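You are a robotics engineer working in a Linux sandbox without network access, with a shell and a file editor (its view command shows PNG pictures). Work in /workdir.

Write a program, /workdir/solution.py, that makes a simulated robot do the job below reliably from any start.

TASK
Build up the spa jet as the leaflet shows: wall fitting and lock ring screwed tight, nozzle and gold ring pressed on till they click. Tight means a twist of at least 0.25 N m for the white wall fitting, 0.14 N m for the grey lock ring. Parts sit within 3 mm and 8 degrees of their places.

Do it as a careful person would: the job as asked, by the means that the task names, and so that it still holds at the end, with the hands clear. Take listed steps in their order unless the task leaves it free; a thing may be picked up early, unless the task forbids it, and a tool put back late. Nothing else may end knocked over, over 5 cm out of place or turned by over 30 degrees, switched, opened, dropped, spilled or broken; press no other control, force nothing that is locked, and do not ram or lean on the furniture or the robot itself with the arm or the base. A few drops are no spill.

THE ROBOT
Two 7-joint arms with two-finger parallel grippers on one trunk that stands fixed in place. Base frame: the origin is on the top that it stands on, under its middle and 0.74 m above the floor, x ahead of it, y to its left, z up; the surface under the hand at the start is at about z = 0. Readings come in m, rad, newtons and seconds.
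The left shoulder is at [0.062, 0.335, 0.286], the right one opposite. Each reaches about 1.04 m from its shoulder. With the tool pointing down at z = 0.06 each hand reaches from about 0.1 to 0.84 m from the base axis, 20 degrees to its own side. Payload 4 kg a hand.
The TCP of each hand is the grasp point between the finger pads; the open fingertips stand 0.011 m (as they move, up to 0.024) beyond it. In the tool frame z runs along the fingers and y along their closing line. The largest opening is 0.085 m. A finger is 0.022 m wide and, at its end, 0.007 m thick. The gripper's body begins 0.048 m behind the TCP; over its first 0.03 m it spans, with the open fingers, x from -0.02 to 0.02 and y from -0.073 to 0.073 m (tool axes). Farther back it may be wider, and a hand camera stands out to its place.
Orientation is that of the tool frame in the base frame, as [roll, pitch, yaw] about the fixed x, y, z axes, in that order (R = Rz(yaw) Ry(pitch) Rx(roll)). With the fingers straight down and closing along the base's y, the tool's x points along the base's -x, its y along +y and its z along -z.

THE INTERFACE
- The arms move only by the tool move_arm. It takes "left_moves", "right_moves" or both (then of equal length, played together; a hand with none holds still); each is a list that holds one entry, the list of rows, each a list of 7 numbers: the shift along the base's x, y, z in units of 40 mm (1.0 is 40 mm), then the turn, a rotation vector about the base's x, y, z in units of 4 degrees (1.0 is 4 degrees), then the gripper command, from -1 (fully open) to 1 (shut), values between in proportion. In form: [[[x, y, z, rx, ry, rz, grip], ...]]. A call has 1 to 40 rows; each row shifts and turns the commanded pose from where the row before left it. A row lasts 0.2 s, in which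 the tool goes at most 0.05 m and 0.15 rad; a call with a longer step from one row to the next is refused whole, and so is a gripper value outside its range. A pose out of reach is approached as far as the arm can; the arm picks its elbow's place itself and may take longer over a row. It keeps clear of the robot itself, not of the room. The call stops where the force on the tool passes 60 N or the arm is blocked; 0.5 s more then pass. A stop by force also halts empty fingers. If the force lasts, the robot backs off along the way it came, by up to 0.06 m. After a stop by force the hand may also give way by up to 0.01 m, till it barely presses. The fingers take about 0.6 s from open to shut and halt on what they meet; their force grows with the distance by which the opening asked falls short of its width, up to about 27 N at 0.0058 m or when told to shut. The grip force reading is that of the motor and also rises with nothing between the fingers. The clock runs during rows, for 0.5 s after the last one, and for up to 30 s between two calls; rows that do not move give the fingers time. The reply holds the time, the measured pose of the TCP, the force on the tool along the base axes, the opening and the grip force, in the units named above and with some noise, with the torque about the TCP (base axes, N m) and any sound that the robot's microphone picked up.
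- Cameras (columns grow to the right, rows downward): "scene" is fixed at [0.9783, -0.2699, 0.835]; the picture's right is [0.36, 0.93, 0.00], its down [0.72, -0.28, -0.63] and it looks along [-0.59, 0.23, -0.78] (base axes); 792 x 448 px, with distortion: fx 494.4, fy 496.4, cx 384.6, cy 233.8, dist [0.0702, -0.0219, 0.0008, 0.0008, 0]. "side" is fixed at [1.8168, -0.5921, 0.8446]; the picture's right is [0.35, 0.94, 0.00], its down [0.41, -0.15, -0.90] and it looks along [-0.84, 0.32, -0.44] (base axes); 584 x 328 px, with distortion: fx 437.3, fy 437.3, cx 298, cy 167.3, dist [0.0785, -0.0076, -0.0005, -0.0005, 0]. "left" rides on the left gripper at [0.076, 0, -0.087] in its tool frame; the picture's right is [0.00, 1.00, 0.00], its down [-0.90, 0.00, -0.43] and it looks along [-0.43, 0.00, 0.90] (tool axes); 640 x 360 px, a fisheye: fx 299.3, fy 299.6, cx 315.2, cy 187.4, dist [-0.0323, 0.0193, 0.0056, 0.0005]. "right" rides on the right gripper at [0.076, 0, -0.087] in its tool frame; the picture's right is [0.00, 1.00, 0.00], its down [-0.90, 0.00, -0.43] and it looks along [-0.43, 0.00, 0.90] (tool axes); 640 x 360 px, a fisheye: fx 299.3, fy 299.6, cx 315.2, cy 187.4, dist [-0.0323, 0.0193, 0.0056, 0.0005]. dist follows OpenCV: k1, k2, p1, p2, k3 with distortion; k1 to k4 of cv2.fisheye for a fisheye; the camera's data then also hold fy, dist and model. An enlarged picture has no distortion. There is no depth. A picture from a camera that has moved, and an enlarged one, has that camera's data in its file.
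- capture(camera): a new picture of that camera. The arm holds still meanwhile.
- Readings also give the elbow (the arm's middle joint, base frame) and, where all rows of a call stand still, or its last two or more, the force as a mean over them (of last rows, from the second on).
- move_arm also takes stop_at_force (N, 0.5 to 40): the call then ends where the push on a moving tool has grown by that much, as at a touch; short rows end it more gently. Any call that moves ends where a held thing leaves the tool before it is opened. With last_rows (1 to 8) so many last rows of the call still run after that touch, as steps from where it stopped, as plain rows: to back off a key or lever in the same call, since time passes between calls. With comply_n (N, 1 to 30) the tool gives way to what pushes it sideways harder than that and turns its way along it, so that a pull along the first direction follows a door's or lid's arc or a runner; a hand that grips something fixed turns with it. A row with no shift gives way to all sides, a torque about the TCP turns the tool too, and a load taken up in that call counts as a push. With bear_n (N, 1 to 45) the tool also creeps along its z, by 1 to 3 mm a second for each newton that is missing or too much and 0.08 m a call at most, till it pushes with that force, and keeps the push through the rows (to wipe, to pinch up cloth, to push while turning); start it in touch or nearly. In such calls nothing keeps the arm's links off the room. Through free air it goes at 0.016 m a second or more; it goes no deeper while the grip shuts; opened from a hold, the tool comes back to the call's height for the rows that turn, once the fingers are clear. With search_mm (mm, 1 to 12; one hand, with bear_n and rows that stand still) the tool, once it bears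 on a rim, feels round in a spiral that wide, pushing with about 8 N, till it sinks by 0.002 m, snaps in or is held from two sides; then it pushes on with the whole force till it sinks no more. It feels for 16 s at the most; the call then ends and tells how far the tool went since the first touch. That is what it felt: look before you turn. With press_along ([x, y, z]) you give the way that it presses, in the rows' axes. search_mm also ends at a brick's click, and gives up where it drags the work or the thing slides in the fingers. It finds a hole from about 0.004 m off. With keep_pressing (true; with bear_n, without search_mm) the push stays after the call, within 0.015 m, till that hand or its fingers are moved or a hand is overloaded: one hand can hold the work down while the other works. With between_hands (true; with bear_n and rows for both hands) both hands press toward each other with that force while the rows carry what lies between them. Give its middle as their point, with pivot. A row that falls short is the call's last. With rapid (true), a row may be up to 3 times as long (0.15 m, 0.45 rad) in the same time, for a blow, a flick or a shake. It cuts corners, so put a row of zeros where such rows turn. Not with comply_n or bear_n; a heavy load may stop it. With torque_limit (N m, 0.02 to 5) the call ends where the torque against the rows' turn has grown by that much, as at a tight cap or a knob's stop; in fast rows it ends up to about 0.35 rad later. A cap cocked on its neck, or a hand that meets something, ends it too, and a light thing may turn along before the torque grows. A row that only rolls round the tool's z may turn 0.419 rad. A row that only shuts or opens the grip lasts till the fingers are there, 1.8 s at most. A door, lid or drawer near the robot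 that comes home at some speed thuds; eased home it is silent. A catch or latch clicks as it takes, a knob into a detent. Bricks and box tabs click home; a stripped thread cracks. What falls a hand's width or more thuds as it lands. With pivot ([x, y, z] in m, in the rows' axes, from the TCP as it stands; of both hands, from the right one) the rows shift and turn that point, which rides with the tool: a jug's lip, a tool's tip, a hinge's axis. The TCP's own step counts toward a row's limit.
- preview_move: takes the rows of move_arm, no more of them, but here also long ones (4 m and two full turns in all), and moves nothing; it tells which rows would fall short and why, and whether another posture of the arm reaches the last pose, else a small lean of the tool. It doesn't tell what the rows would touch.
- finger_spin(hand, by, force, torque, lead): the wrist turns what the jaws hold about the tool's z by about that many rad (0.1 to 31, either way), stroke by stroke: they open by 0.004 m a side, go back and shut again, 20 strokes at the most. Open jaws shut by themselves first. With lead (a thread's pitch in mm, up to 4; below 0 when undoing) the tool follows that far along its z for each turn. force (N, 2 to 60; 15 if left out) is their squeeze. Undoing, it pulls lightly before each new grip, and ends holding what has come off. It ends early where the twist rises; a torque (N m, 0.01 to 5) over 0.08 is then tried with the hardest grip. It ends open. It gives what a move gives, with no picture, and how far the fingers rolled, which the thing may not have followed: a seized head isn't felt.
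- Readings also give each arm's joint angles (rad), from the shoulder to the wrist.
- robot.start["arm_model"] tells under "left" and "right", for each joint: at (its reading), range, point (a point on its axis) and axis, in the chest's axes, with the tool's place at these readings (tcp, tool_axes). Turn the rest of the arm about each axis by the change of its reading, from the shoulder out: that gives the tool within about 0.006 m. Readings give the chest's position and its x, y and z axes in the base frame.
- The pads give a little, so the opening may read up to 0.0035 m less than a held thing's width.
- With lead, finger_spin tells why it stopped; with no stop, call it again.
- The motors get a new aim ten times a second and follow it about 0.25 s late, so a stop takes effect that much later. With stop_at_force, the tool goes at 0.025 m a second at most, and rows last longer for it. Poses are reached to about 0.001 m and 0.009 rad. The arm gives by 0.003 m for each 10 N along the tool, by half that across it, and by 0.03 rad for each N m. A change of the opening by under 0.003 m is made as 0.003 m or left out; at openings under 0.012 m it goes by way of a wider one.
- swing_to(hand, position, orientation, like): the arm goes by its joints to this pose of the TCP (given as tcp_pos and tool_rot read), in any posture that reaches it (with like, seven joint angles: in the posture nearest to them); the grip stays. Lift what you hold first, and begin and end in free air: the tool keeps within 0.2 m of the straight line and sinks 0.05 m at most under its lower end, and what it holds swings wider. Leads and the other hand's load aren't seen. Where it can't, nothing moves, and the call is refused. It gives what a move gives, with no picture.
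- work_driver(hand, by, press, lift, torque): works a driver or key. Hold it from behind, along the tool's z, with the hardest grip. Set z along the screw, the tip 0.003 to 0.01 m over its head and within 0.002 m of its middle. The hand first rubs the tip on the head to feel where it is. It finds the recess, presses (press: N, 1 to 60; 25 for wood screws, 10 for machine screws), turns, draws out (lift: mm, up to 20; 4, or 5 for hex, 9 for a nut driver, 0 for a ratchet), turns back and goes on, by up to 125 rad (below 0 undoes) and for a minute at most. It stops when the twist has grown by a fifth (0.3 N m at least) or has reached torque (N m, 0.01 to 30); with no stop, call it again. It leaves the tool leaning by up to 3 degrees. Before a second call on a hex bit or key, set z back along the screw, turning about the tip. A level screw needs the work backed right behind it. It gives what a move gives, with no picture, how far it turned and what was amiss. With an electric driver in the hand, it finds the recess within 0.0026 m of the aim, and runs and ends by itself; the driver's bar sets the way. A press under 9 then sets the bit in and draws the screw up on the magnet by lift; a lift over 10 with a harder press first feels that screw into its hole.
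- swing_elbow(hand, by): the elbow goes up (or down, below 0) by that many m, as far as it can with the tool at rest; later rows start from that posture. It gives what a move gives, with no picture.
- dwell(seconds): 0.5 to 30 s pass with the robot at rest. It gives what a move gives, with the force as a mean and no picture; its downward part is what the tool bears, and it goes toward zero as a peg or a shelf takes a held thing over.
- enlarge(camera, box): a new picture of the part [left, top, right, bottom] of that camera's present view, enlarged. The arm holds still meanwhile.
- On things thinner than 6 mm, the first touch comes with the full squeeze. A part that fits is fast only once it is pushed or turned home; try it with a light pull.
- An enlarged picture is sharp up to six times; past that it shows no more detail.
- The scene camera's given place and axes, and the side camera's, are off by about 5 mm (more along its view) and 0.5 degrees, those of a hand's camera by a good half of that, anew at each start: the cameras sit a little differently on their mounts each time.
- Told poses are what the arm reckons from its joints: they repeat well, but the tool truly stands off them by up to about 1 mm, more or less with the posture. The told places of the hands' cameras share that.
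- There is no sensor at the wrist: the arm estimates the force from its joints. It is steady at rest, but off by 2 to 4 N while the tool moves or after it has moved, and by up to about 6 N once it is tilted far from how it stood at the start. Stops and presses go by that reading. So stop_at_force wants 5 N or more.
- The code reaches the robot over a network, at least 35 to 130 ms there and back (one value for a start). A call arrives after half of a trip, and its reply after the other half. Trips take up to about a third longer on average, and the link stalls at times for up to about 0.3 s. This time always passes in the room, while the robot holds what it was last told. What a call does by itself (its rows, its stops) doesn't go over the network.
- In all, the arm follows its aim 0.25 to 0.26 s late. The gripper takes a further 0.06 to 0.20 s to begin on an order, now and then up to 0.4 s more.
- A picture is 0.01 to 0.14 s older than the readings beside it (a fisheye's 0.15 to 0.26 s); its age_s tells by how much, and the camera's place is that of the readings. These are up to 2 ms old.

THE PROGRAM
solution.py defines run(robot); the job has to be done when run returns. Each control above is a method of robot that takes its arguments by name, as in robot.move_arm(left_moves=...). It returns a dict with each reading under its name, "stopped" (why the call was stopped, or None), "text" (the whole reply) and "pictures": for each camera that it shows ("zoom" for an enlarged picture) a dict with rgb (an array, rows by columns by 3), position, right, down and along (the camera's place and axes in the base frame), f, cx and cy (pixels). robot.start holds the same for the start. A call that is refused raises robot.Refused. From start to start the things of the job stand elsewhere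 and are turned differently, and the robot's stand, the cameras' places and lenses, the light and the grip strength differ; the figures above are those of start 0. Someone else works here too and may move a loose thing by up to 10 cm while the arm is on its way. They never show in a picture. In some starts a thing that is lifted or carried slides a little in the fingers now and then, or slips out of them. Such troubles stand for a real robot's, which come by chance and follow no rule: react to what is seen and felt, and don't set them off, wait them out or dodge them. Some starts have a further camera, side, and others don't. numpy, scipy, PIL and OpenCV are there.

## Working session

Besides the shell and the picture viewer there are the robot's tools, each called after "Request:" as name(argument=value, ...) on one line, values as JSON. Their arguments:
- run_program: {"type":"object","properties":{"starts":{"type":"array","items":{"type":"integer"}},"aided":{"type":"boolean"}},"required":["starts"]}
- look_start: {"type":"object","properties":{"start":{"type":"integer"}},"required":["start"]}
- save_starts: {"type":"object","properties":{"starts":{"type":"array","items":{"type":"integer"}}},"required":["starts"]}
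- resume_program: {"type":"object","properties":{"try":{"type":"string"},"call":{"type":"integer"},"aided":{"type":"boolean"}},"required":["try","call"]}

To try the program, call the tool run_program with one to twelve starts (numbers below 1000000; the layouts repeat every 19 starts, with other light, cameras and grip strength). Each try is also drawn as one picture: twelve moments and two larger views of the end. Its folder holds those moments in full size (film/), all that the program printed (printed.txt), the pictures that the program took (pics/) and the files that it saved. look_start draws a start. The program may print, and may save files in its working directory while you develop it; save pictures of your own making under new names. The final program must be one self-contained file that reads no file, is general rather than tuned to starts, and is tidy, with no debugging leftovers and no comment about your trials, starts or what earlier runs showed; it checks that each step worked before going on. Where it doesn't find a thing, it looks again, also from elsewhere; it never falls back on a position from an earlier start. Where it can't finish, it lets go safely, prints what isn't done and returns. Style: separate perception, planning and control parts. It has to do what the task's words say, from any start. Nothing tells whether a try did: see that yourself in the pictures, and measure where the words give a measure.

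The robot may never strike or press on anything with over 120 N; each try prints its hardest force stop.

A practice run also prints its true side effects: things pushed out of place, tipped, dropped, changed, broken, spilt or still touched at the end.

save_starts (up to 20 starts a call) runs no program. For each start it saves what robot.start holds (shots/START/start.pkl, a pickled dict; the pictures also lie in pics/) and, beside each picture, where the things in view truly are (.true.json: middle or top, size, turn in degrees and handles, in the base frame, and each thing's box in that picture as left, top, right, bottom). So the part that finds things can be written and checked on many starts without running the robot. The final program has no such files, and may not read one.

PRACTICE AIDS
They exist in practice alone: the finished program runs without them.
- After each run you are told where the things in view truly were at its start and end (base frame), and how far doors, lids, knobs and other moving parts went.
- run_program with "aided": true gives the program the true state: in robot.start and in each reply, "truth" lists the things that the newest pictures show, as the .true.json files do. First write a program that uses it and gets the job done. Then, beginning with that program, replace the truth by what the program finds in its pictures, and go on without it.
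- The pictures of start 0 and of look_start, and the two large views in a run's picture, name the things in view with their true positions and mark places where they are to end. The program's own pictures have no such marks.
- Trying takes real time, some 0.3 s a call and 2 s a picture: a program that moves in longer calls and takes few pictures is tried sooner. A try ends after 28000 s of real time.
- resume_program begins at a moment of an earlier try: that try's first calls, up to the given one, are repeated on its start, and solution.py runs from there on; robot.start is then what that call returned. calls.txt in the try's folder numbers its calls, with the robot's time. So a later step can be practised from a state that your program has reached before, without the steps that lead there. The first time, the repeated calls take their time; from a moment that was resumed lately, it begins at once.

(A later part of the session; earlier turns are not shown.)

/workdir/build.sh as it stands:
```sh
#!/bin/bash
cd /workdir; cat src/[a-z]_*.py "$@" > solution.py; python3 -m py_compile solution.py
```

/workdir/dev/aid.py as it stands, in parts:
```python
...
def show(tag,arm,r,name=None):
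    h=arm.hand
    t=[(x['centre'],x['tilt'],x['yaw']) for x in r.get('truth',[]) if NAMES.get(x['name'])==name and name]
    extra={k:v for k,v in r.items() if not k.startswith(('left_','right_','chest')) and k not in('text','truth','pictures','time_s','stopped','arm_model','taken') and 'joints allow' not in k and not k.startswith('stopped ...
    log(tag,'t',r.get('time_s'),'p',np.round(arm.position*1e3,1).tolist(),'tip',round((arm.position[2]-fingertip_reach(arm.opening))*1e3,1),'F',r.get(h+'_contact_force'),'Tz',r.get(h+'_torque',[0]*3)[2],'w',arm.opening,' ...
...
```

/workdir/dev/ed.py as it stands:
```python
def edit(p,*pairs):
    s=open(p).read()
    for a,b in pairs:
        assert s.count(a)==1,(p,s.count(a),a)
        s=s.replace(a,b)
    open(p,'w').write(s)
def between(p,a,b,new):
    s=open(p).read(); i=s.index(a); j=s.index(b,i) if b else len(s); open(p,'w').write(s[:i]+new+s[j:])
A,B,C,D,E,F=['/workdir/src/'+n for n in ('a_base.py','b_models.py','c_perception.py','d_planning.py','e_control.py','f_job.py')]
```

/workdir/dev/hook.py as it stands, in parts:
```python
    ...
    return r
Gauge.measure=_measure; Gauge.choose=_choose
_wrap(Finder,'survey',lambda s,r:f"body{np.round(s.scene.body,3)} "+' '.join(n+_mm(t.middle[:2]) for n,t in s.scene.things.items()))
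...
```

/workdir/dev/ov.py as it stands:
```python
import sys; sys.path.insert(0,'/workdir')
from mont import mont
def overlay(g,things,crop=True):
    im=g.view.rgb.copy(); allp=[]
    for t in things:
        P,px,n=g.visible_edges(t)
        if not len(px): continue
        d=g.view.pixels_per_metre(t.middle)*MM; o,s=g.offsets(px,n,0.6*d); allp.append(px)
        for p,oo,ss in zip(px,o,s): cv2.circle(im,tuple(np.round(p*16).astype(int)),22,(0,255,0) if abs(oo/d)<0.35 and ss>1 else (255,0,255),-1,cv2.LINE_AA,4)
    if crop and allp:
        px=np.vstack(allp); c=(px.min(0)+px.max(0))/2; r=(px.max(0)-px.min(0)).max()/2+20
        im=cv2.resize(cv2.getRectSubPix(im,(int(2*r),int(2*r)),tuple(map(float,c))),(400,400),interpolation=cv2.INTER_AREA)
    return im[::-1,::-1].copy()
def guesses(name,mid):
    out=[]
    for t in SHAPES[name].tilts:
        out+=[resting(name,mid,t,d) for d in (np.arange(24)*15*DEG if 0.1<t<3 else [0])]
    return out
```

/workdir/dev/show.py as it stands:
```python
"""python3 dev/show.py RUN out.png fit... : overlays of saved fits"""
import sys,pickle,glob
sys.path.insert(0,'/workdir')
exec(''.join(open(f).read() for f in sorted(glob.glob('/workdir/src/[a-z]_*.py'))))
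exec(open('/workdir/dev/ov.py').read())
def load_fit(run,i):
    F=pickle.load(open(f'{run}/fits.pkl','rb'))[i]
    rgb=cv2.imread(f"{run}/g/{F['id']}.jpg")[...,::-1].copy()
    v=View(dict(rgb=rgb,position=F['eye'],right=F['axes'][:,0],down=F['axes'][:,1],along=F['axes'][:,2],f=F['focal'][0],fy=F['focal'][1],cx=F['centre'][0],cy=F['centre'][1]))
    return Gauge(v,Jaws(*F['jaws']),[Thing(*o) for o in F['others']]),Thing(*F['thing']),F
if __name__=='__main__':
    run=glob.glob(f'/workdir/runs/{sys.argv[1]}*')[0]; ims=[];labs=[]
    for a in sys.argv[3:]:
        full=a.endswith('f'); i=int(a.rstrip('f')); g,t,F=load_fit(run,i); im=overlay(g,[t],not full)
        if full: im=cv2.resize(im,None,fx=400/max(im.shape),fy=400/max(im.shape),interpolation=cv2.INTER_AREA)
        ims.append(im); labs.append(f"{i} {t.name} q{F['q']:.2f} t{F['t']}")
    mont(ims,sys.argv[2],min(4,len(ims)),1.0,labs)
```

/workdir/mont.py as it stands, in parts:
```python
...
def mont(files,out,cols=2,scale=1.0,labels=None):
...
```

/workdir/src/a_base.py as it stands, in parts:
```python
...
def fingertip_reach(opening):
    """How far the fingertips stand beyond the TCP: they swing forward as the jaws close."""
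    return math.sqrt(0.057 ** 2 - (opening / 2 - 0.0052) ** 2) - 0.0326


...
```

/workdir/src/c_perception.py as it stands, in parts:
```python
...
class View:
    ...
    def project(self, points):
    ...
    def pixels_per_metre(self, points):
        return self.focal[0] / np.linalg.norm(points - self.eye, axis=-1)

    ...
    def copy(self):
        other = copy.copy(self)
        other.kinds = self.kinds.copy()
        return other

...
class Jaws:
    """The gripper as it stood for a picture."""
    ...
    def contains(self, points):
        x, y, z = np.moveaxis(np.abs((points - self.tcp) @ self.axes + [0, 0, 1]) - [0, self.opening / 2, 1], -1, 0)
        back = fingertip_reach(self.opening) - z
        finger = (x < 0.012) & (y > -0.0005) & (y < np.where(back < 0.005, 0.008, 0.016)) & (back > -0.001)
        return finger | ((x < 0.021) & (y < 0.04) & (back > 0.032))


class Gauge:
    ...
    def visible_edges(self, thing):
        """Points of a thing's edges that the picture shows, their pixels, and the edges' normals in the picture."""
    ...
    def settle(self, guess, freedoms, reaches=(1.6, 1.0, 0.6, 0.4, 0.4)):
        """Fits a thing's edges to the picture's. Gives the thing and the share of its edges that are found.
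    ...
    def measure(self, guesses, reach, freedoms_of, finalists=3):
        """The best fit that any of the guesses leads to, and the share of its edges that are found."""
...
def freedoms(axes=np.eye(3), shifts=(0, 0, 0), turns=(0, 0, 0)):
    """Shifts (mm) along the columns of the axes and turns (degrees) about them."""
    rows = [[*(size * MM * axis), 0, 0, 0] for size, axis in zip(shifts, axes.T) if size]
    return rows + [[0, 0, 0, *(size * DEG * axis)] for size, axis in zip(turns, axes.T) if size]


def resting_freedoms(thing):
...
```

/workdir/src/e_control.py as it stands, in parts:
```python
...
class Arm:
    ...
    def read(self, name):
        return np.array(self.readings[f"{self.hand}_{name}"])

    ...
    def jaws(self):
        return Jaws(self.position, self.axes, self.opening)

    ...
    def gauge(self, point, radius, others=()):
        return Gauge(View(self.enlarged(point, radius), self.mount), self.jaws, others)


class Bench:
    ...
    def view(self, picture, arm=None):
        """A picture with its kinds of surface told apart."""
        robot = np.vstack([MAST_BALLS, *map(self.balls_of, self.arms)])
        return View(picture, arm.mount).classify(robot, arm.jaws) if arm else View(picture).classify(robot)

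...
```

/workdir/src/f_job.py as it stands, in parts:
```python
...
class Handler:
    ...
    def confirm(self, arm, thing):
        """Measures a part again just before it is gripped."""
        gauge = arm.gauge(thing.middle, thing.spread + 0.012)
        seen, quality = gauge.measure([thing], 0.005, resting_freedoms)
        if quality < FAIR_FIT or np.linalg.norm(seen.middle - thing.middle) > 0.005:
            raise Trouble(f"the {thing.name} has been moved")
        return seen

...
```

View /workdir/v/a.png

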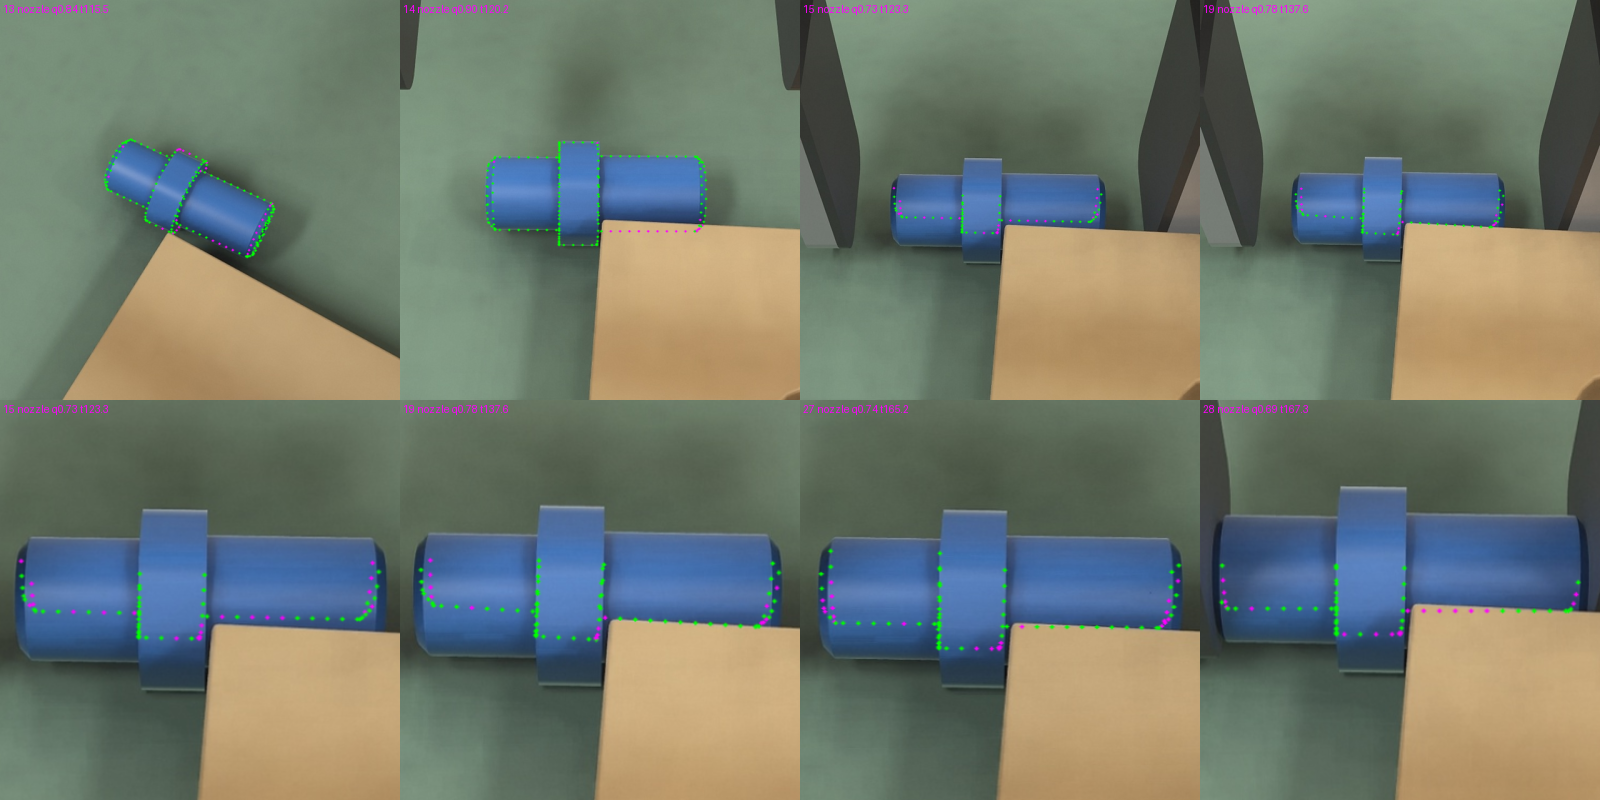

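```bash
cd /workdir && cat > dev/t_mask.py <<'EOF'
exec(open('/workdir/dev/show.py').read().split("if __na"+"me__")[0])
old=Jaws.contains
def new(self, points):
    x, y, z = np.moveaxis(np.abs((points - self.tcp) @ self.axes + [0, 0, 1]) - [0, self.opening / 2, 1], -1, 0)
    back = fingertip_reach(self.opening) - z
    finger = (x < 0.012) & (y > -0.0005) & (y < np.where(back < 0.005, 0.008, 0.016)) & (back > -0.001)
    return finger | ((x < 0.021) & (y < 0.04) & (back > 0.032) & (y > 0.028 - back))
R={}; ims=[]
for run in sorted(glob.glob('/workdir/runs/034_start1[678]')):
    F=pickle.load(open(f'{run}/fits.pkl','rb'))
    for i,f in enumerate(F):
        g,t,_=load_fit(run,i)
        if np.linalg.norm(g.jaws.tcp-t.middle)>0.045 or t.name=='body': continue
        out=[]
        for fn in old,new:
            Jaws.contains=fn; s,q=g.settle(t,freedoms(shifts=(1,1,0.5)),(0.6,0.4,0.4)); out+=[len(g.visible_edges(t)[0]),q,np.linalg.norm(s.foot-t.foot)*1e3]
        if t.name not in R or len(R[t.name])==3: ims.append(overlay(g,[t]))
        R.setdefault(t.name,[]).append(out)
for k,v in R.items(): print(k,len(v),np.round(np.mean(v,0),2),'worst dq',np.round(min(o[4]-o[1] for o in v),2))
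mont(ims[:16],'v/a.png',4,0.9,['']*16)
EOF
python3 dev/t_mask.py
```

```text
nozzle 34 [ 92.68   0.86   0.42 111.35   0.84   0.36] worst dq -0.21
gasket 10 [2.171e+02 8.900e-01 7.000e-02 2.204e+02 8.900e-01 7.000e-02] worst dq 0.0
fitting 9 [2.8500e+02 7.9000e-01 2.2000e-01 5.0044e+02 8.1000e-01 3.3000e-01] worst dq -0.05
seat 12 [121.75   0.97   0.19 157.     0.97   0.32] worst dq -0.01
eyeball 9 [45.56  0.93  0.29 71.11  0.94  0.16] worst dq -0.02
lock 14 [1.1100e+02 8.5000e-01 1.7000e-01 1.7464e+02 8.4000e-01 3.2000e-01] worst dq -0.06
gold 12 [2.1125e+02 9.2000e-01 1.1000e-01 3.4083e+02 9.0000e-01 5.3000e-01] worst dq -0.04
```

View /workdir/v/a.png

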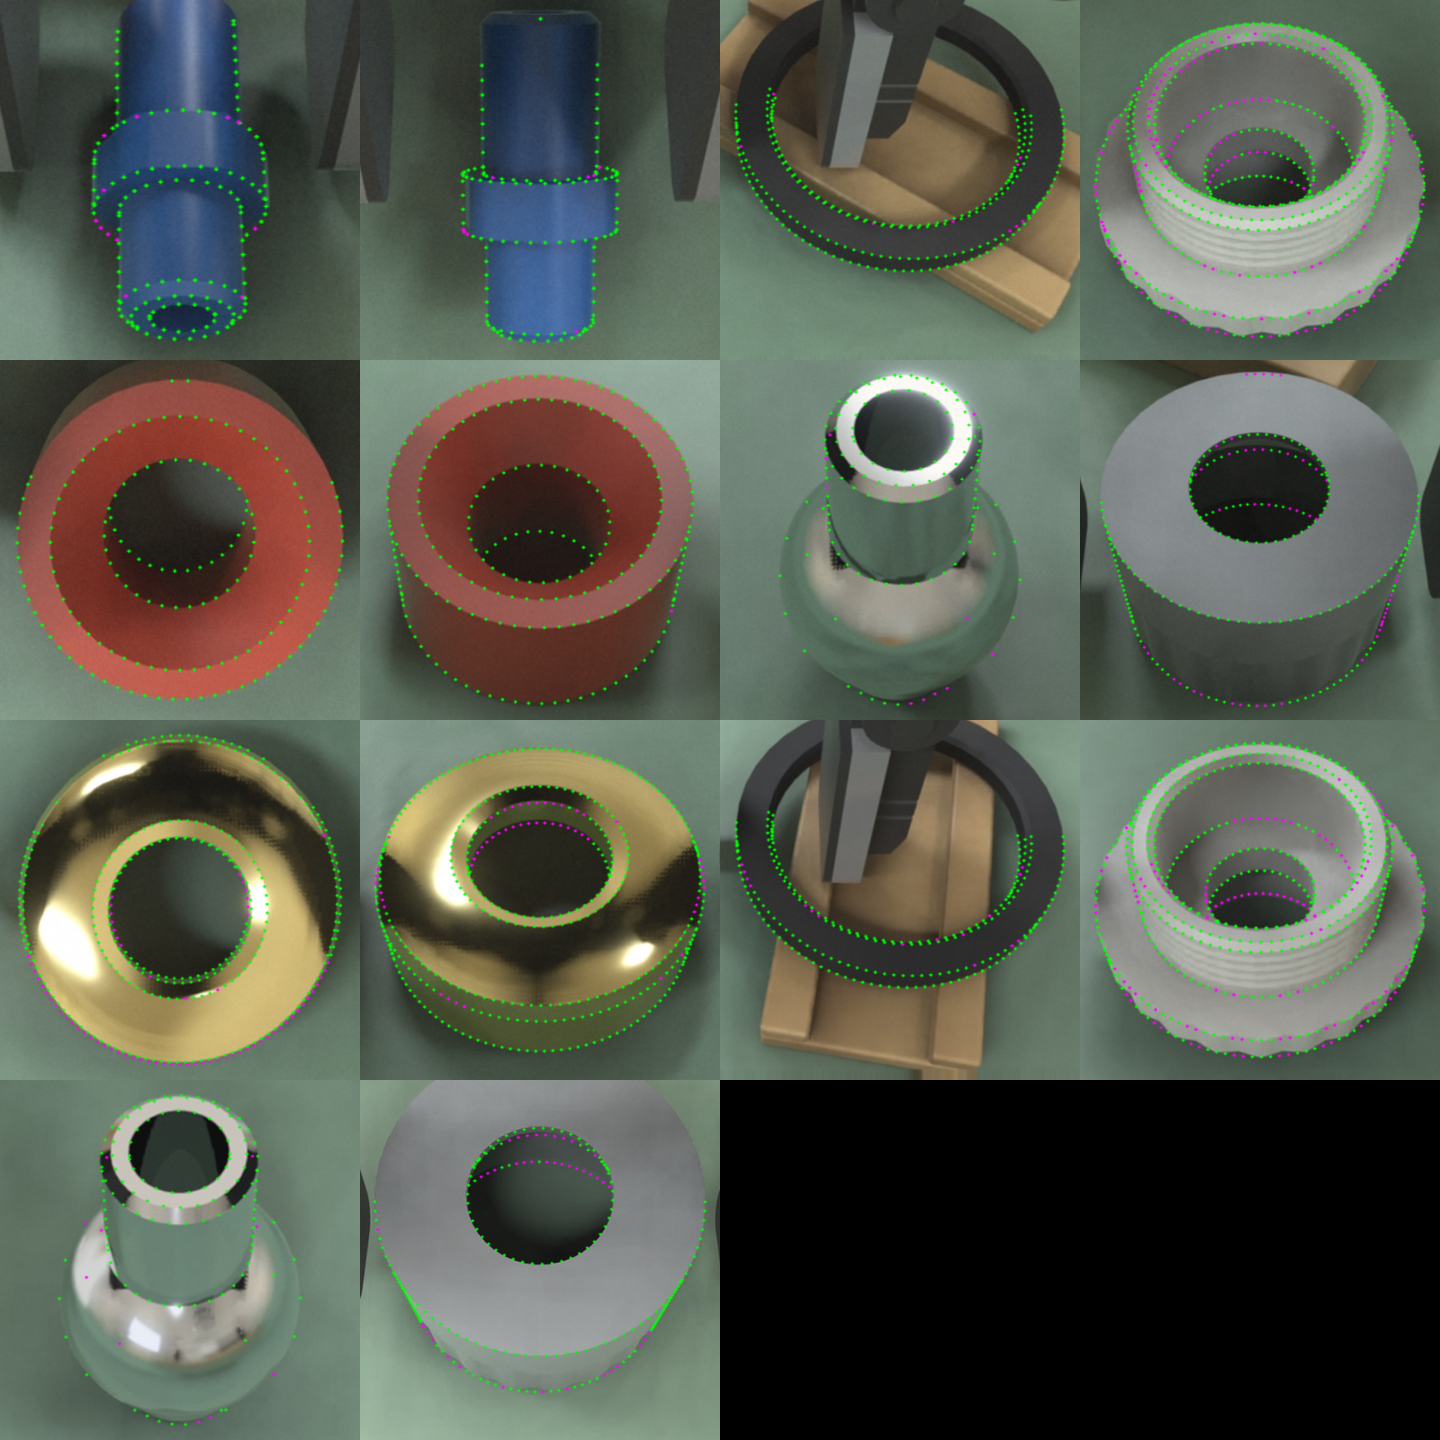

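```bash
cd /workdir && cat > /tmp/p6.py <<'EOF'
exec(open('/workdir/dev/ed.py').read())
edit(C,("return finger | ((x < 0.021) & (y < 0.04) & (back > 0.032))","return finger | ((x < 0.021) & (y < 0.04) & (back > 0.032) & (y > 0.028 - back))"))
edit(F,("""        seen, quality = gauge.measure([thing], 0.005, resting_freedoms)
""","""        seen, quality = gauge.measure([thing], 0.005, resting_freedoms)
        seen, quality = max((seen, quality), gauge.settle(thing, resting_freedoms(thing)), key=lambda fit: fit[1])
"""))
EOF
python3 /tmp/p6.py; sed -i "s/^Gauge.measure=_measure; Gauge.choose=_choose/Gauge.measure=_measure; Gauge.choose=_choose/" dev/hook.py; ./build.sh dev/hook.py
```

```text
(no output)
```

Request:
run_program(starts=[12,9,10,35,5001,123456], aided=true)

```text
start 12: the program ran to its end; ended at 643 s after 271 calls; force stops 0; side effects: none; picture: runs/035_start12/film.png
truly, at the start (base frame, m): black gasket middle [0.167, -0.046, 0.011], turned -28.0 degrees; red ball seat middle [0.798, -0.011, 0.009], turned -94.0 degrees; silver eyeball middle [0.362, -0.124, 0.021], turned -141.0 degrees; blue nozzle middle [0.198, -0.23, 0.009], turned -58.0 degrees; white wall fitting middle [0.217, 0.095, 0.018], turned -106.0 degrees; grey lock ring middle [0.72, -0.084, 0.015], turned -158.0 degrees; gold face ring middle [0.618, 0.075, 0.009], turned -73.0 degrees; spa jet leaflet middle [0.532, 0.286, 0.133], turned 12.0 degrees; jet parts block middle [0.31, -0.016, 0.008], turned 0.0 degrees
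truly, at the end (base frame, m): black gasket middle [0.5, -0.016, 0.087], turned -59.0 degrees; red ball seat middle [0.798, -0.011, 0.009], turned -94.0 degrees; silver eyeball middle [0.362, -0.124, 0.021], turned -141.0 degrees; blue nozzle middle [0.5, -0.016, 0.072], turned 121.0 degrees; white wall fitting middle [0.375, 0.131, 0.018], turned 148.0 degrees; grey lock ring middle [0.72, -0.084, 0.015], turned -158.0 degrees; gold face ring middle [0.618, 0.075, 0.009], turned -73.0 degrees
Setback: the fitting slipped out of the fingers
Giving up: the fitting is not to be found
Not done: fitting, seat, eyeball, lock, gold

start 9: the program ran to its end; ended at 771 s after 397 calls; force stops 0; side effects: none; picture: runs/035_start9/film.png
truly, at the start (base frame, m): black gasket middle [0.157, -0.123, 0.011], turned 23.0 degrees; red ball seat middle [0.825, -0.123, 0.009], turned 10.0 degrees; silver eyeball middle [0.229, -0.12, 0.012], turned -109.0 degrees; blue nozzle middle [0.332, -0.017, 0.009], turned 160.0 degrees; white wall fitting middle [0.326, -0.161, 0.018], turned -47.0 degrees; grey lock ring middle [0.522, -0.189, 0.015], turned -79.0 degrees; gold face ring middle [0.681, -0.073, 0.009], turned 143.0 degrees; spa jet leaflet middle [0.414, 0.239, 0.133], turned 5.0 degrees; jet parts block middle [0.26, -0.016, 0.008], turned 0.0 degrees; gasket rest middle [0.157, -0.123, 0.004], turned 23.0 degrees
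truly, at the end (base frame, m): black gasket middle [0.451, -0.016, 0.087], turned -36.0 degrees; red ball seat middle [0.45, -0.016, 0.104], turned -90.0 degrees; silver eyeball middle [0.451, -0.016, 0.122], turned 55.0 degrees; blue nozzle middle [0.45, -0.016, 0.072], turned -83.0 degrees; white wall fitting middle [0.45, -0.016, 0.091], turned -51.0 degrees; grey lock ring middle [0.45, -0.016, 0.112], turned -73.0 degrees; gold face ring middle [0.45, -0.016, 0.124], turned 142.0 degrees
Setback: the nozzle has been moved
Setback: the seat slipped out of the fingers
Setback: the eyeball stood askew
The spa jet is built up.

start 10: the program ran to its end; ended at 744 s after 311 calls; force stops 0; side effects: none; picture: runs/035_start10/film.png
truly, at the start (base frame, m): black gasket middle [0.268, 0.174, 0.011], turned -82.0 degrees; red ball seat middle [0.31, -0.324, 0.009], turned 36.0 degrees; silver eyeball middle [0.228, 0.172, 0.021], turned 76.0 degrees; blue nozzle middle [0.188, 0.118, 0.009], turned 29.0 degrees; white wall fitting middle [0.37, 0.147, 0.018], turned -58.0 degrees; grey lock ring middle [0.453, -0.218, 0.015], turned 8.0 degrees; gold face ring middle [0.211, -0.108, 0.009], turned -108.0 degrees; spa jet leaflet middle [0.633, -0.098, 0.133], turned -97.0 degrees; jet parts block middle [0.334, 0.04, 0.008], turned -90.0 degrees; gasket rest middle [0.268, 0.174, 0.004], turned -82.0 degrees
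truly, at the end (base frame, m): black gasket middle [0.334, -0.15, 0.087], turned -90.0 degrees; red ball seat middle [0.335, -0.15, 0.104], turned 0.0 degrees; silver eyeball middle [0.335, -0.15, 0.122], turned 39.0 degrees; blue nozzle middle [0.334, -0.15, 0.072], turned -102.0 degrees; white wall fitting middle [0.334, -0.15, 0.091], turned -65.0 degrees; grey lock ring middle [0.334, -0.15, 0.112], turned -21.0 degrees; gold face ring middle [0.334, -0.15, 0.124], turned -108.0 degrees
The spa jet is built up.

start 35: the program ran to its end; ended at 751 s after 378 calls; force stops 0; side effects: none; picture: runs/035_start35/film.png
truly, at the start (base frame, m): black gasket middle [0.28, -0.003, 0.011], turned -5.0 degrees; red ball seat middle [0.978, 0.06, 0.009], turned 103.0 degrees; silver eyeball middle [0.299, -0.178, 0.021], turned 68.0 degrees; blue nozzle middle [0.623, 0.071, 0.009], turned -107.0 degrees; white wall fitting middle [0.568, -0.191, 0.018], turned 1.0 degrees; grey lock ring middle [0.51, 0.077, 0.015], turned 45.0 degrees; gold face ring middle [0.906, 0.044, 0.009], turned 164.0 degrees; spa jet leaflet middle [0.611, 0.239, 0.133], turned 2.0 degrees; jet parts block middle [0.41, -0.016, 0.008], turned 0.0 degrees; gasket rest middle [0.28, -0.003, 0.004], turned -5.0 degrees
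truly, at the end (base frame, m): black gasket middle [0.599, -0.016, 0.087], turned -9.0 degrees; red ball seat middle [0.599, -0.016, 0.104], turned -24.0 degrees; silver eyeball middle [0.599, -0.016, 0.122], turned -49.0 degrees; blue nozzle middle [0.6, -0.016, 0.072], turned 8.0 degrees; white wall fitting middle [0.6, -0.016, 0.091], turned -3.0 degrees; grey lock ring middle [0.6, -0.016, 0.112], turned -72.0 degrees; gold face ring middle [0.6, -0.016, 0.124], turned -77.0 degrees
Setback: the seat has been moved
The spa jet is built up.

start 5001: the program ran to its end; ended at 623 s after 311 calls; force stops 0; side effects: none; picture: runs/035_start5001/film.png
truly, at the start (base frame, m): black gasket middle [0.26, -0.188, 0.011], turned -26.0 degrees; red ball seat middle [0.871, -0.02, 0.009], turned 150.0 degrees; silver eyeball middle [0.395, -0.14, 0.021], turned 23.0 degrees; blue nozzle middle [0.582, -0.131, 0.009], turned -120.0 degrees; white wall fitting middle [0.213, 0.089, 0.018], turned -62.0 degrees; grey lock ring middle [0.699, -0.035, 0.015], turned 65.0 degrees; gold face ring middle [0.665, -0.149, 0.009], turned -166.0 degrees; spa jet leaflet middle [0.512, 0.264, 0.133], turned 9.0 degrees; jet parts block middle [0.31, -0.016, 0.008], turned 0.0 degrees; gasket rest middle [0.26, -0.188, 0.004], turned -26.0 degrees
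truly, at the end (base frame, m): black gasket middle [0.5, -0.016, 0.087], turned -34.0 degrees; red ball seat middle [0.501, -0.016, 0.104], turned 45.0 degrees; silver eyeball middle [0.501, -0.016, 0.122], turned 23.0 degrees; blue nozzle middle [0.5, -0.016, 0.072], turned 60.0 degrees; white wall fitting middle [0.5, -0.016, 0.091], turned -71.0 degrees; grey lock ring middle [0.5, -0.016, 0.112], turned 75.0 degrees; gold face ring middle [0.5, -0.016, 0.124], turned -166.0 degrees
The spa jet is built up.

start 123456: the program ran to its end; ended at 662 s after 311 calls; force stops 0; side effects: none; picture: runs/035_start123456/film.png
truly, at the start (base frame, m): black gasket middle [0.247, 0.278, 0.011], turned -91.0 degrees; red ball seat middle [0.375, -0.389, 0.009], turned -44.0 degrees; silver eyeball middle [0.214, 0.08, 0.021], turned 15.0 degrees; blue nozzle middle [0.441, -0.089, 0.009], turned 139.0 degrees; white wall fitting middle [0.465, 0.229, 0.018], turned -148.0 degrees; grey lock ring middle [0.364, -0.264, 0.015], turned -6.0 degrees; gold face ring middle [0.253, -0.214, 0.009], turned -117.0 degrees; spa jet leaflet middle [0.619, -0.052, 0.133], turned -91.0 degrees; jet parts block middle [0.334, 0.14, 0.008], turned -90.0 degrees; gasket rest middle [0.247, 0.278, 0.004], turned -91.0 degrees
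truly, at the end (base frame, m): black gasket middle [0.334, -0.05, 0.087], turned -93.0 degrees; red ball seat middle [0.334, -0.05, 0.104], turned -44.0 degrees; silver eyeball middle [0.334, -0.049, 0.122], turned 15.0 degrees; blue nozzle middle [0.334, -0.05, 0.072], turned -38.0 degrees; white wall fitting middle [0.334, -0.05, 0.091], turned -152.0 degrees; grey lock ring middle [0.334, -0.05, 0.112], turned -29.0 degrees; gold face ring middle [0.334, -0.05, 0.124], turned -117.0 degrees
The spa jet is built up.
```

```bash
cd /workdir && sed -n '/=========== fitting/,$p' runs/035_start12/log.txt | cut -c1-170 | head -70; grep -n -A14 "gold foot" runs/035_start9/log.txt | tail -32 | cut -c1-170;  grep -B6 -A6 "nozzle has been moved" runs/035_start9/log.txt | cut -c1-170
```

```text
 185.6 #112 add =========== fitting
 189.5 #113   hover right [215.6 93.5] 0.075 yaw-30 lean-0
 189.5 #115    measure g25/27 fitting foot[217.8 93.8 0.1] tilt0.0 err[0.8 -1.2 -0.4] ttilt0 q0.84
 194.3 #118    measure g26/28 fitting foot[217.5 93.8 0.0] tilt0.0 err[0.5 -1.2 -0.5] ttilt0 q0.88
 197.6 #121    measure g27/29 fitting foot[217.4 93.6 -0.1] tilt0.0 err[0.4 -1.4 -0.6] ttilt0 q0.87
 200.1 #124    measure g28/30 fitting foot[217.7 93.4 -0.2] tilt0.6 err[0.6 -1.6 -0.7] ttilt0 q0.82
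 201.8 #125   pick right yaw330 lean0 w55.1 held[-0.7 -0.4 33.7] lean_up-0.6
 204.7 #126      move_arm {} p [399.4 23.0 141.0] F [-0.4, 0.1, 0.1] w 0.0 stopped in row 11 (right hand): the held thing left the tool; the commanded pose is now the mea
 205.6 #127   !! check_hold Trouble the fitting slipped out of the fingers
 205.6 #127 add =========== fitting
 209.4 #129   hover right [399.4 22.2] 0.075 yaw-30 lean0
 212.0 #131   hover right [374.1 126.3] 0.075 yaw-30 lean0
 212.0 #133    measure g29/31 fitting foot[374.8 130.1 34.6] tilt180.0 err[-0.2 -0.9 -0.9] ttilt180 q0.58
 212.0 #133    measure g29/32 fitting foot[372.7 130.2 31.4] tilt170.5 err[0.5 -1.3 -3.9] ttilt180 q0.58
 227.4 #134   hover right [377.1 127.3] 0.075 yaw150 lean-0
 227.4 #136    measure g30/33 fitting foot[375.1 129.9 34.8] tilt180.0 err[0.1 -1.1 -0.7] ttilt180 q0.53
 227.4 #136    measure g30/34 fitting foot[373.5 129.6 36.4] tilt172.6 err[0.8 -1.3 1.0] ttilt180 q0.51
 237.7 #137   hover right [374.2 123.3] 0.075 yaw150 lean0
 237.7 #139    measure g31/35 fitting foot[374.9 130.1 -0.1] tilt0.0 err[-0.1 -0.9 -0.6] ttilt180 q0.55
 237.7 #139    measure g31/36 fitting foot[376.3 127.7 38.2] tilt172.0 err[0.3 -1.1 2.9] ttilt180 q0.52
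 270.7 #149   overview 5
 276.5 #150   hover left [375.5 122.0] 0.075 yaw30 lean0
 276.5 #152    measure g32/37 fitting foot[374.4 130.9 34.8] tilt180.0 err[-0.6 -0.1 -0.7] ttilt180 q0.53
 276.5 #152    measure g32/38 fitting foot[374.8 130.0 36.0] tilt176.6 err[-0.8 -0.2 0.6] ttilt180 q0.54
 291.0 #153   hover left [375.3 124.0] 0.075 yaw-150 lean-0
 291.0 #155    measure g33/39 fitting foot[374.9 130.7 34.7] tilt180.0 err[-0.1 -0.3 -0.8] ttilt180 q0.56
 291.0 #155    measure g33/40 fitting foot[374.3 129.9 34.9] tilt177.2 err[-0.3 -0.4 -0.6] ttilt180 q0.57
 301.6 #156   hover left [372.5 128.7] 0.075 yaw-120 lean-0
 301.6 #158    measure g34/41 fitting foot[374.7 130.7 -0.1] tilt0.0 err[-0.3 -0.3 -0.6] ttilt180 q0.55
 301.6 #158    measure g34/42 fitting foot[375.6 129.5 35.3] tilt175.7 err[-0.1 -0.3 -0.2] ttilt180 q0.50
 312.3 #159   hover left [375.5 -114.5] 0.075 yaw-120 lean0
 314.7 #161   hover left [305.5 -64.5] 0.075 yaw-120 lean-0
 314.7 #163    measure g35/43 fitting foot[312.2 -69.2 49.1] tilt116.9 err[-62.8 -184.6 23.2] ttilt180 q0.48
 314.7 #163    measure g35/44 fitting foot[311.9 -76.8 34.1] tilt116.8 err[-63.1 -192.2 8.2] ttilt180 q0.44
 314.7 #163    measure g35/45 fitting foot[265.5 -55.1 35.2] tilt110.7 err[-93.1 -186.1 11.0] ttilt180 q0.42
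 330.4 #164   hover left [294.8 -62.5] 0.075 yaw60 lean-0
 330.4 #166    measure g36/46 fitting foot[299.4 -54.5 49.7] tilt119.4 err[-77.2 -200.7 23.1] ttilt180 q0.38
 330.4 #166    measure g36/47 fitting foot[277.0 -65.6 14.1] tilt52.6 err[-84.7 -200.7 6.7] ttilt180 q0.32
 330.4 #166    measure g36/48 fitting foot[270.1 -80.7 68.3] tilt87.8 err[-87.4 -211.4 51.0] ttilt180 q0.46
 341.3 #167   hover left [294.8 -62.5] 0.18 yaw60 lean0
 343.9 #169   hover left [290.8 -48.5] 0.075 yaw60 lean0
 346.2 #171   hover left [292.0 -66.0] 0.075 yaw60 lean-0
 348.2 #173   hover left [264.0 -73.0] 0.075 yaw60 lean-0
 348.2 #175    measure g37/49 fitting foot[283.0 -57.2 49.5] tilt118.6 err[-90.4 -203.5 23.1] ttilt180 q0.37
 348.2 #175    measure g37/50 fitting foot[275.6 -53.1 14.0] tilt53.4 err[-92.7 -196.5 6.5] ttilt180 q0.31
 348.2 #175    measure g37/51 fitting foot[277.6 -70.1 59.0] tilt106.4 err[-114.2 -201.1 36.1] ttilt180 q0.54
 363.4 #176   hover left [264.0 -73.0] 0.18 yaw-120 lean-0
 366.1 #178   hover left [188.0 -71.0] 0.075 yaw-120 lean0
 366.1 #180    measure g38/52 fitting foot[175.7 -56.5 42.2] tilt117.9 err[-193.1 -173.3 16.0] ttilt180 q0.37
 366.1 #180    measure g38/53 fitting foot[177.5 -50.9 34.2] tilt118.0 err[-189.9 -168.5 8.0] ttilt180 q0.38
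 366.1 #180    measure g38/54 fitting foot[189.2 -27.3 49.2] tilt75.2 err[-193.8 -173.2 35.7] ttilt180 q0.50
 377.9 #181   hover left [180.0 -53.5] 0.075 yaw180 lean0
 396.3 #192   overview 5
 403.1 #193   hover right [375.3 128.0] 0.075 yaw-30 lean0
 403.1 #195    measure g39/55 fitting foot[374.6 130.1 34.6] tilt180.0 err[-0.4 -0.9 -0.9] ttilt180 q0.57
 403.1 #195    measure g39/56 fitting foot[372.0 130.2 32.0] tilt170.0 err[0.0 -1.1 -3.2] ttilt180 q0.54
 417.5 #196   hover right [375.3 128.0] 0.18 yaw150 lean-0
 420.1 #198   hover right [373.1 129.2] 0.075 yaw150 lean0
 420.1 #200    measure g40/57 fitting foot[374.8 129.7 34.9] tilt180.0 err[-0.2 -1.3 -0.6] ttilt180 q0.56
 420.1 #200    measure g40/58 fitting foot[374.2 128.3 36.0] tilt174.4 err[0.1 -1.3 0.6] ttilt180 q0.53
 429.5 #201   hover right [373.1 129.7] 0.075 yaw150 lean0
 429.5 #203    measure g41/59 fitting foot[375.1 130.0 -0.0] tilt0.0 err[0.1 -1.0 -0.5] ttilt180 q0.52
 429.5 #203    measure g41/60 fitting foot[373.6 129.5 35.9] tilt172.7 err[0.8 -1.4 0.5] ttilt180 q0.53
 440.5 #204   hover right [344.0 -124.0] 0.075 yaw150 lean-0
 440.5 #206    measure g42/61 fitting foot[336.9 -103.8 49.7] tilt119.4 err[-38.3 -250.1 23.1] ttilt180 q0.48
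 440.5 #206    measure g42/62 fitting foot[327.8 -97.3 34.6] tilt119.2 err[-47.3 -243.5 8.1] ttilt180 q0.47
 440.5 #206    measure g42/63 fitting foot[342.7 -110.0 61.0] tilt122.5 err[-31.3 -255.8 33.6] ttilt180 q0.50
 456.0 #207   hover right [344.0 -124.0] 0.18 yaw-30 lean-0
 459.5 #209   hover right [146.5 -41.7] 0.075 yaw0 lean0
 462.0 #211   hover right [181.5 -63.7] 0.075 yaw0 lean0
137: 660.5 #320    measure g65/74 gold foot[681.9 -73.7 -0.3] tilt0.0 err[0.9 -0.7 -0.4] ttilt0 q0.94
138: 664.9 #323    measure g66/75 gold foot[682.1 -73.6 -0.2] tilt0.0 err[1.1 -0.6 -0.3] ttilt0 q0.95
139: 669.2 #327    measure g67/76 gold foot[682.1 -73.8 -0.3] tilt0.0 err[1.1 -0.8 -0.4] ttilt0 q0.87
140: 671.8 #330    measure g68/77 gold foot[682.6 -74.4 0.2] tilt0.1 err[1.6 -0.4 0.1] ttilt0 q0.92
141- 673.6 #331   pick right yaw210 lean0 w57.3 held[0.1 0.5 20.5] lean_up-0.1
142: 677.1 #333    choose1 g69/78 gold foot[452.3 -16.4 159.5] tilt0.2 err[1.2 -0.4 -0.6] ttilt0 q0.97 moved [0.2 0.2 -0.2]
143- 677.1 #333    choose9 g69/79 lock foot[451.3 -16.3 96.7] tilt0.0 err[1.3 -0.3 -0.5] ttilt0 q0.80 moved [-1.2 0.3 0.6]
144- 683.9 #337   feel_down touch=False foot[452.0 -16.1 115.8]
145- 683.9 #337   insert axis[451.3 -16.3 -0.5] q[ 0.6  0.6 -0.1  1.6  0.1  1.  -0.2]
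146- 698.3 #346      move_arm {'stop_at_force': 32} p [451.2 -16.0 156.0] F [-1.0, -1.1, 4.0] w 0.0323 touch {'heard': 'snap'}
147- 698.3 #346   feel_down touch=True tips132.7
148- 704.8 #352    choose7 g70/80 eyeball foot[451.6 -16.2 99.7] tilt1.0 err[0.2 -0.4 -1.3] ttilt2 q0.69 moved [0.3 0.1 -0.8]
149- 704.8 #352    measure g70/81 eyeball foot[448.0 -16.1 102.6] tilt7.2 err[-0.4 -0.1 1.4] ttilt2 q0.95
150- 704.8 #352   look_on_body right eyeball foot[448.0 -16.1 102.6] tilt7.2 err[-0.4 -0.1 1.4] ttilt2
151- 766.0 #396    choose7 g71/82 eyeball foot[450.6 -15.4 101.5] tilt3.0 err[0.6 0.1 0.5] ttilt1 q0.86 moved [-0.7 0.9 1.0]
152- 766.0 #396   look_on_body right eyeball foot[450.6 -15.4 101.5] tilt3.0 err[0.6 0.1 0.5] ttilt1
153- 770.8 #397 END
  48.7 #22   calibrate right [-3.1 -1.0 -4.8 1.5 -1.1 0.3] [451.3 -16.4 0.0]
  72.3 #31   calibrate left [4.3 0.8 2.7 -1.2 -4.0 -3.1] [450.4 -16.3 0.0]
  72.3 #31 add =========== nozzle
  75.7 #32   hover left [337.2 -19.0] 0.075 yaw-90 lean0
  75.7 #34    measure g9/8 nozzle foot[348.5 -22.4 8.8] tilt92.2 err[0.4 -0.0 -0.8] ttilt90 q0.87
  92.2 #38    measure g10/9 nozzle foot[354.1 -18.4 8.8] tilt92.5 err[9.1 81.3 0.1] ttilt98 q0.49
  92.2 #38   !! confirm Trouble the nozzle has been moved
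  92.2 #38 add =========== nozzle
  97.4 #40   hover right [332.4 -17.0] 0.075 yaw150 lean-0
  99.6 #42   hover right [329.9 -91.0] 0.075 yaw150 lean0
  99.6 #44    measure g11/10 nozzle foot[337.2 -109.7 10.5] tilt98.0 err[1.4 -0.3 0.2] ttilt98 q0.93
 106.0 #47    measure g12/11 nozzle foot[337.1 -109.6 10.7] tilt100.3 err[1.2 -0.4 -0.4] ttilt98 q0.87
 109.2 #50    measure g13/12 nozzle foot[337.2 -109.6 10.5] tilt100.5 err[1.5 -0.3 -0.6] ttilt98 q0.91
```

View /workdir/runs/035_start12/film.png

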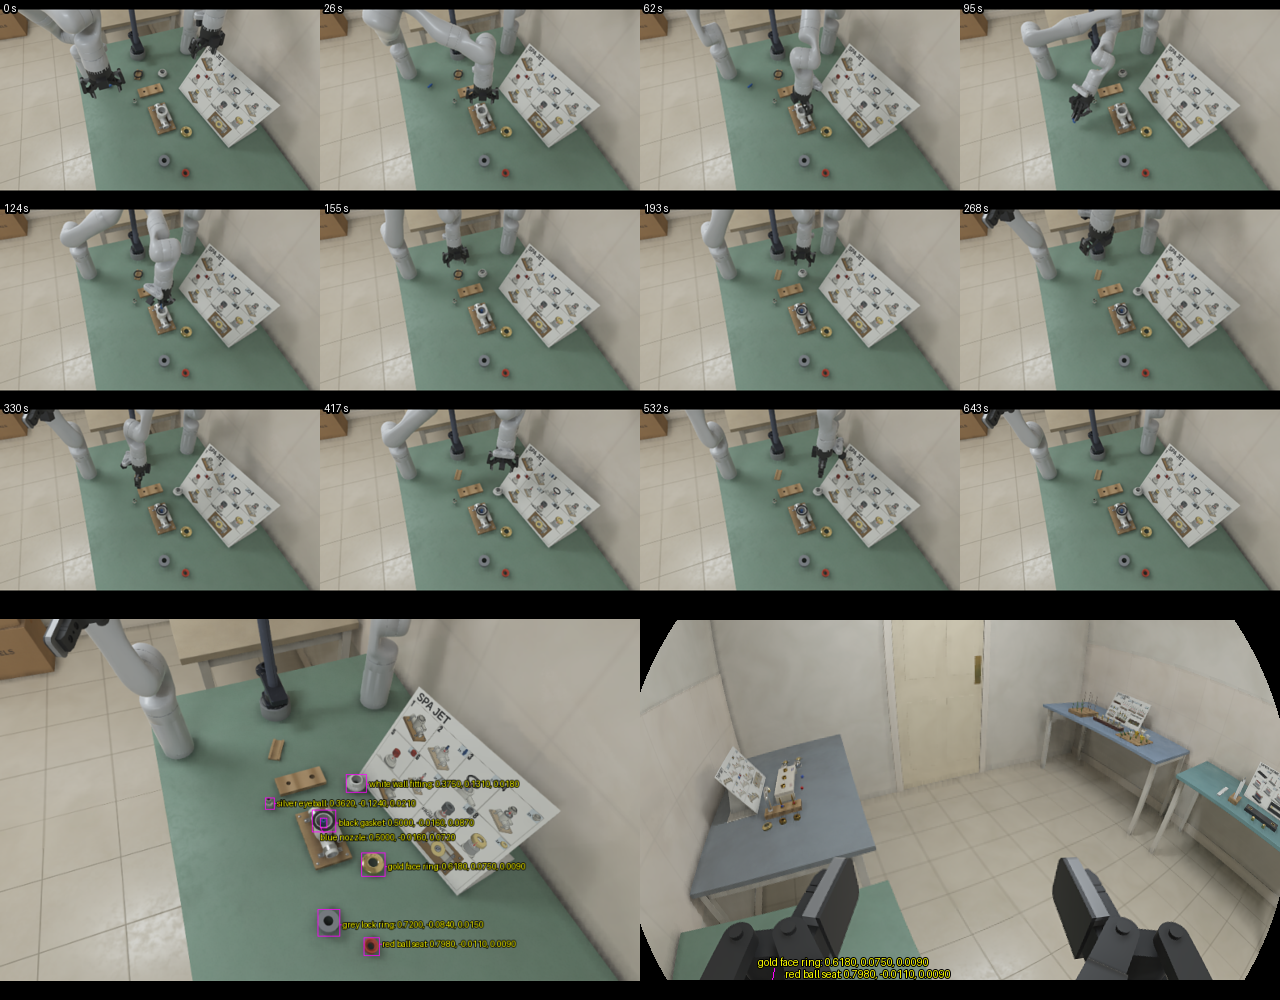

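```bash
cd /workdir && cat > dev/big.py <<'EOF'
"""python3 dev/big.py RUN out fit... : plain and overlaid, large"""
exec(open('/workdir/dev/show.py').read().split("if __na"+"me__")[0])
run=glob.glob(f'/workdir/runs/{sys.argv[1]}*')[0]; ims=[]
for a in sys.argv[3:]:
    g,t,F=load_fit(run,int(a)); c=g.view.project(t.middle); r=int(g.view.pixels_per_metre(t.middle)*(t.spread+0.006))
    for im in (g.view.rgb,overlay(g,[t],False)[::-1,::-1].copy()):
        ims.append(cv2.resize(cv2.getRectSubPix(im,(2*r,2*r),tuple(map(float,c))),(700,700),interpolation=cv2.INTER_CUBIC)[::-1,::-1].copy())
mont(ims,sys.argv[2],2,1.0,['']*len(ims))
EOF
python3 dev/big.py 035_start12 v/a.png 31 39
```

```text
(no output)
```

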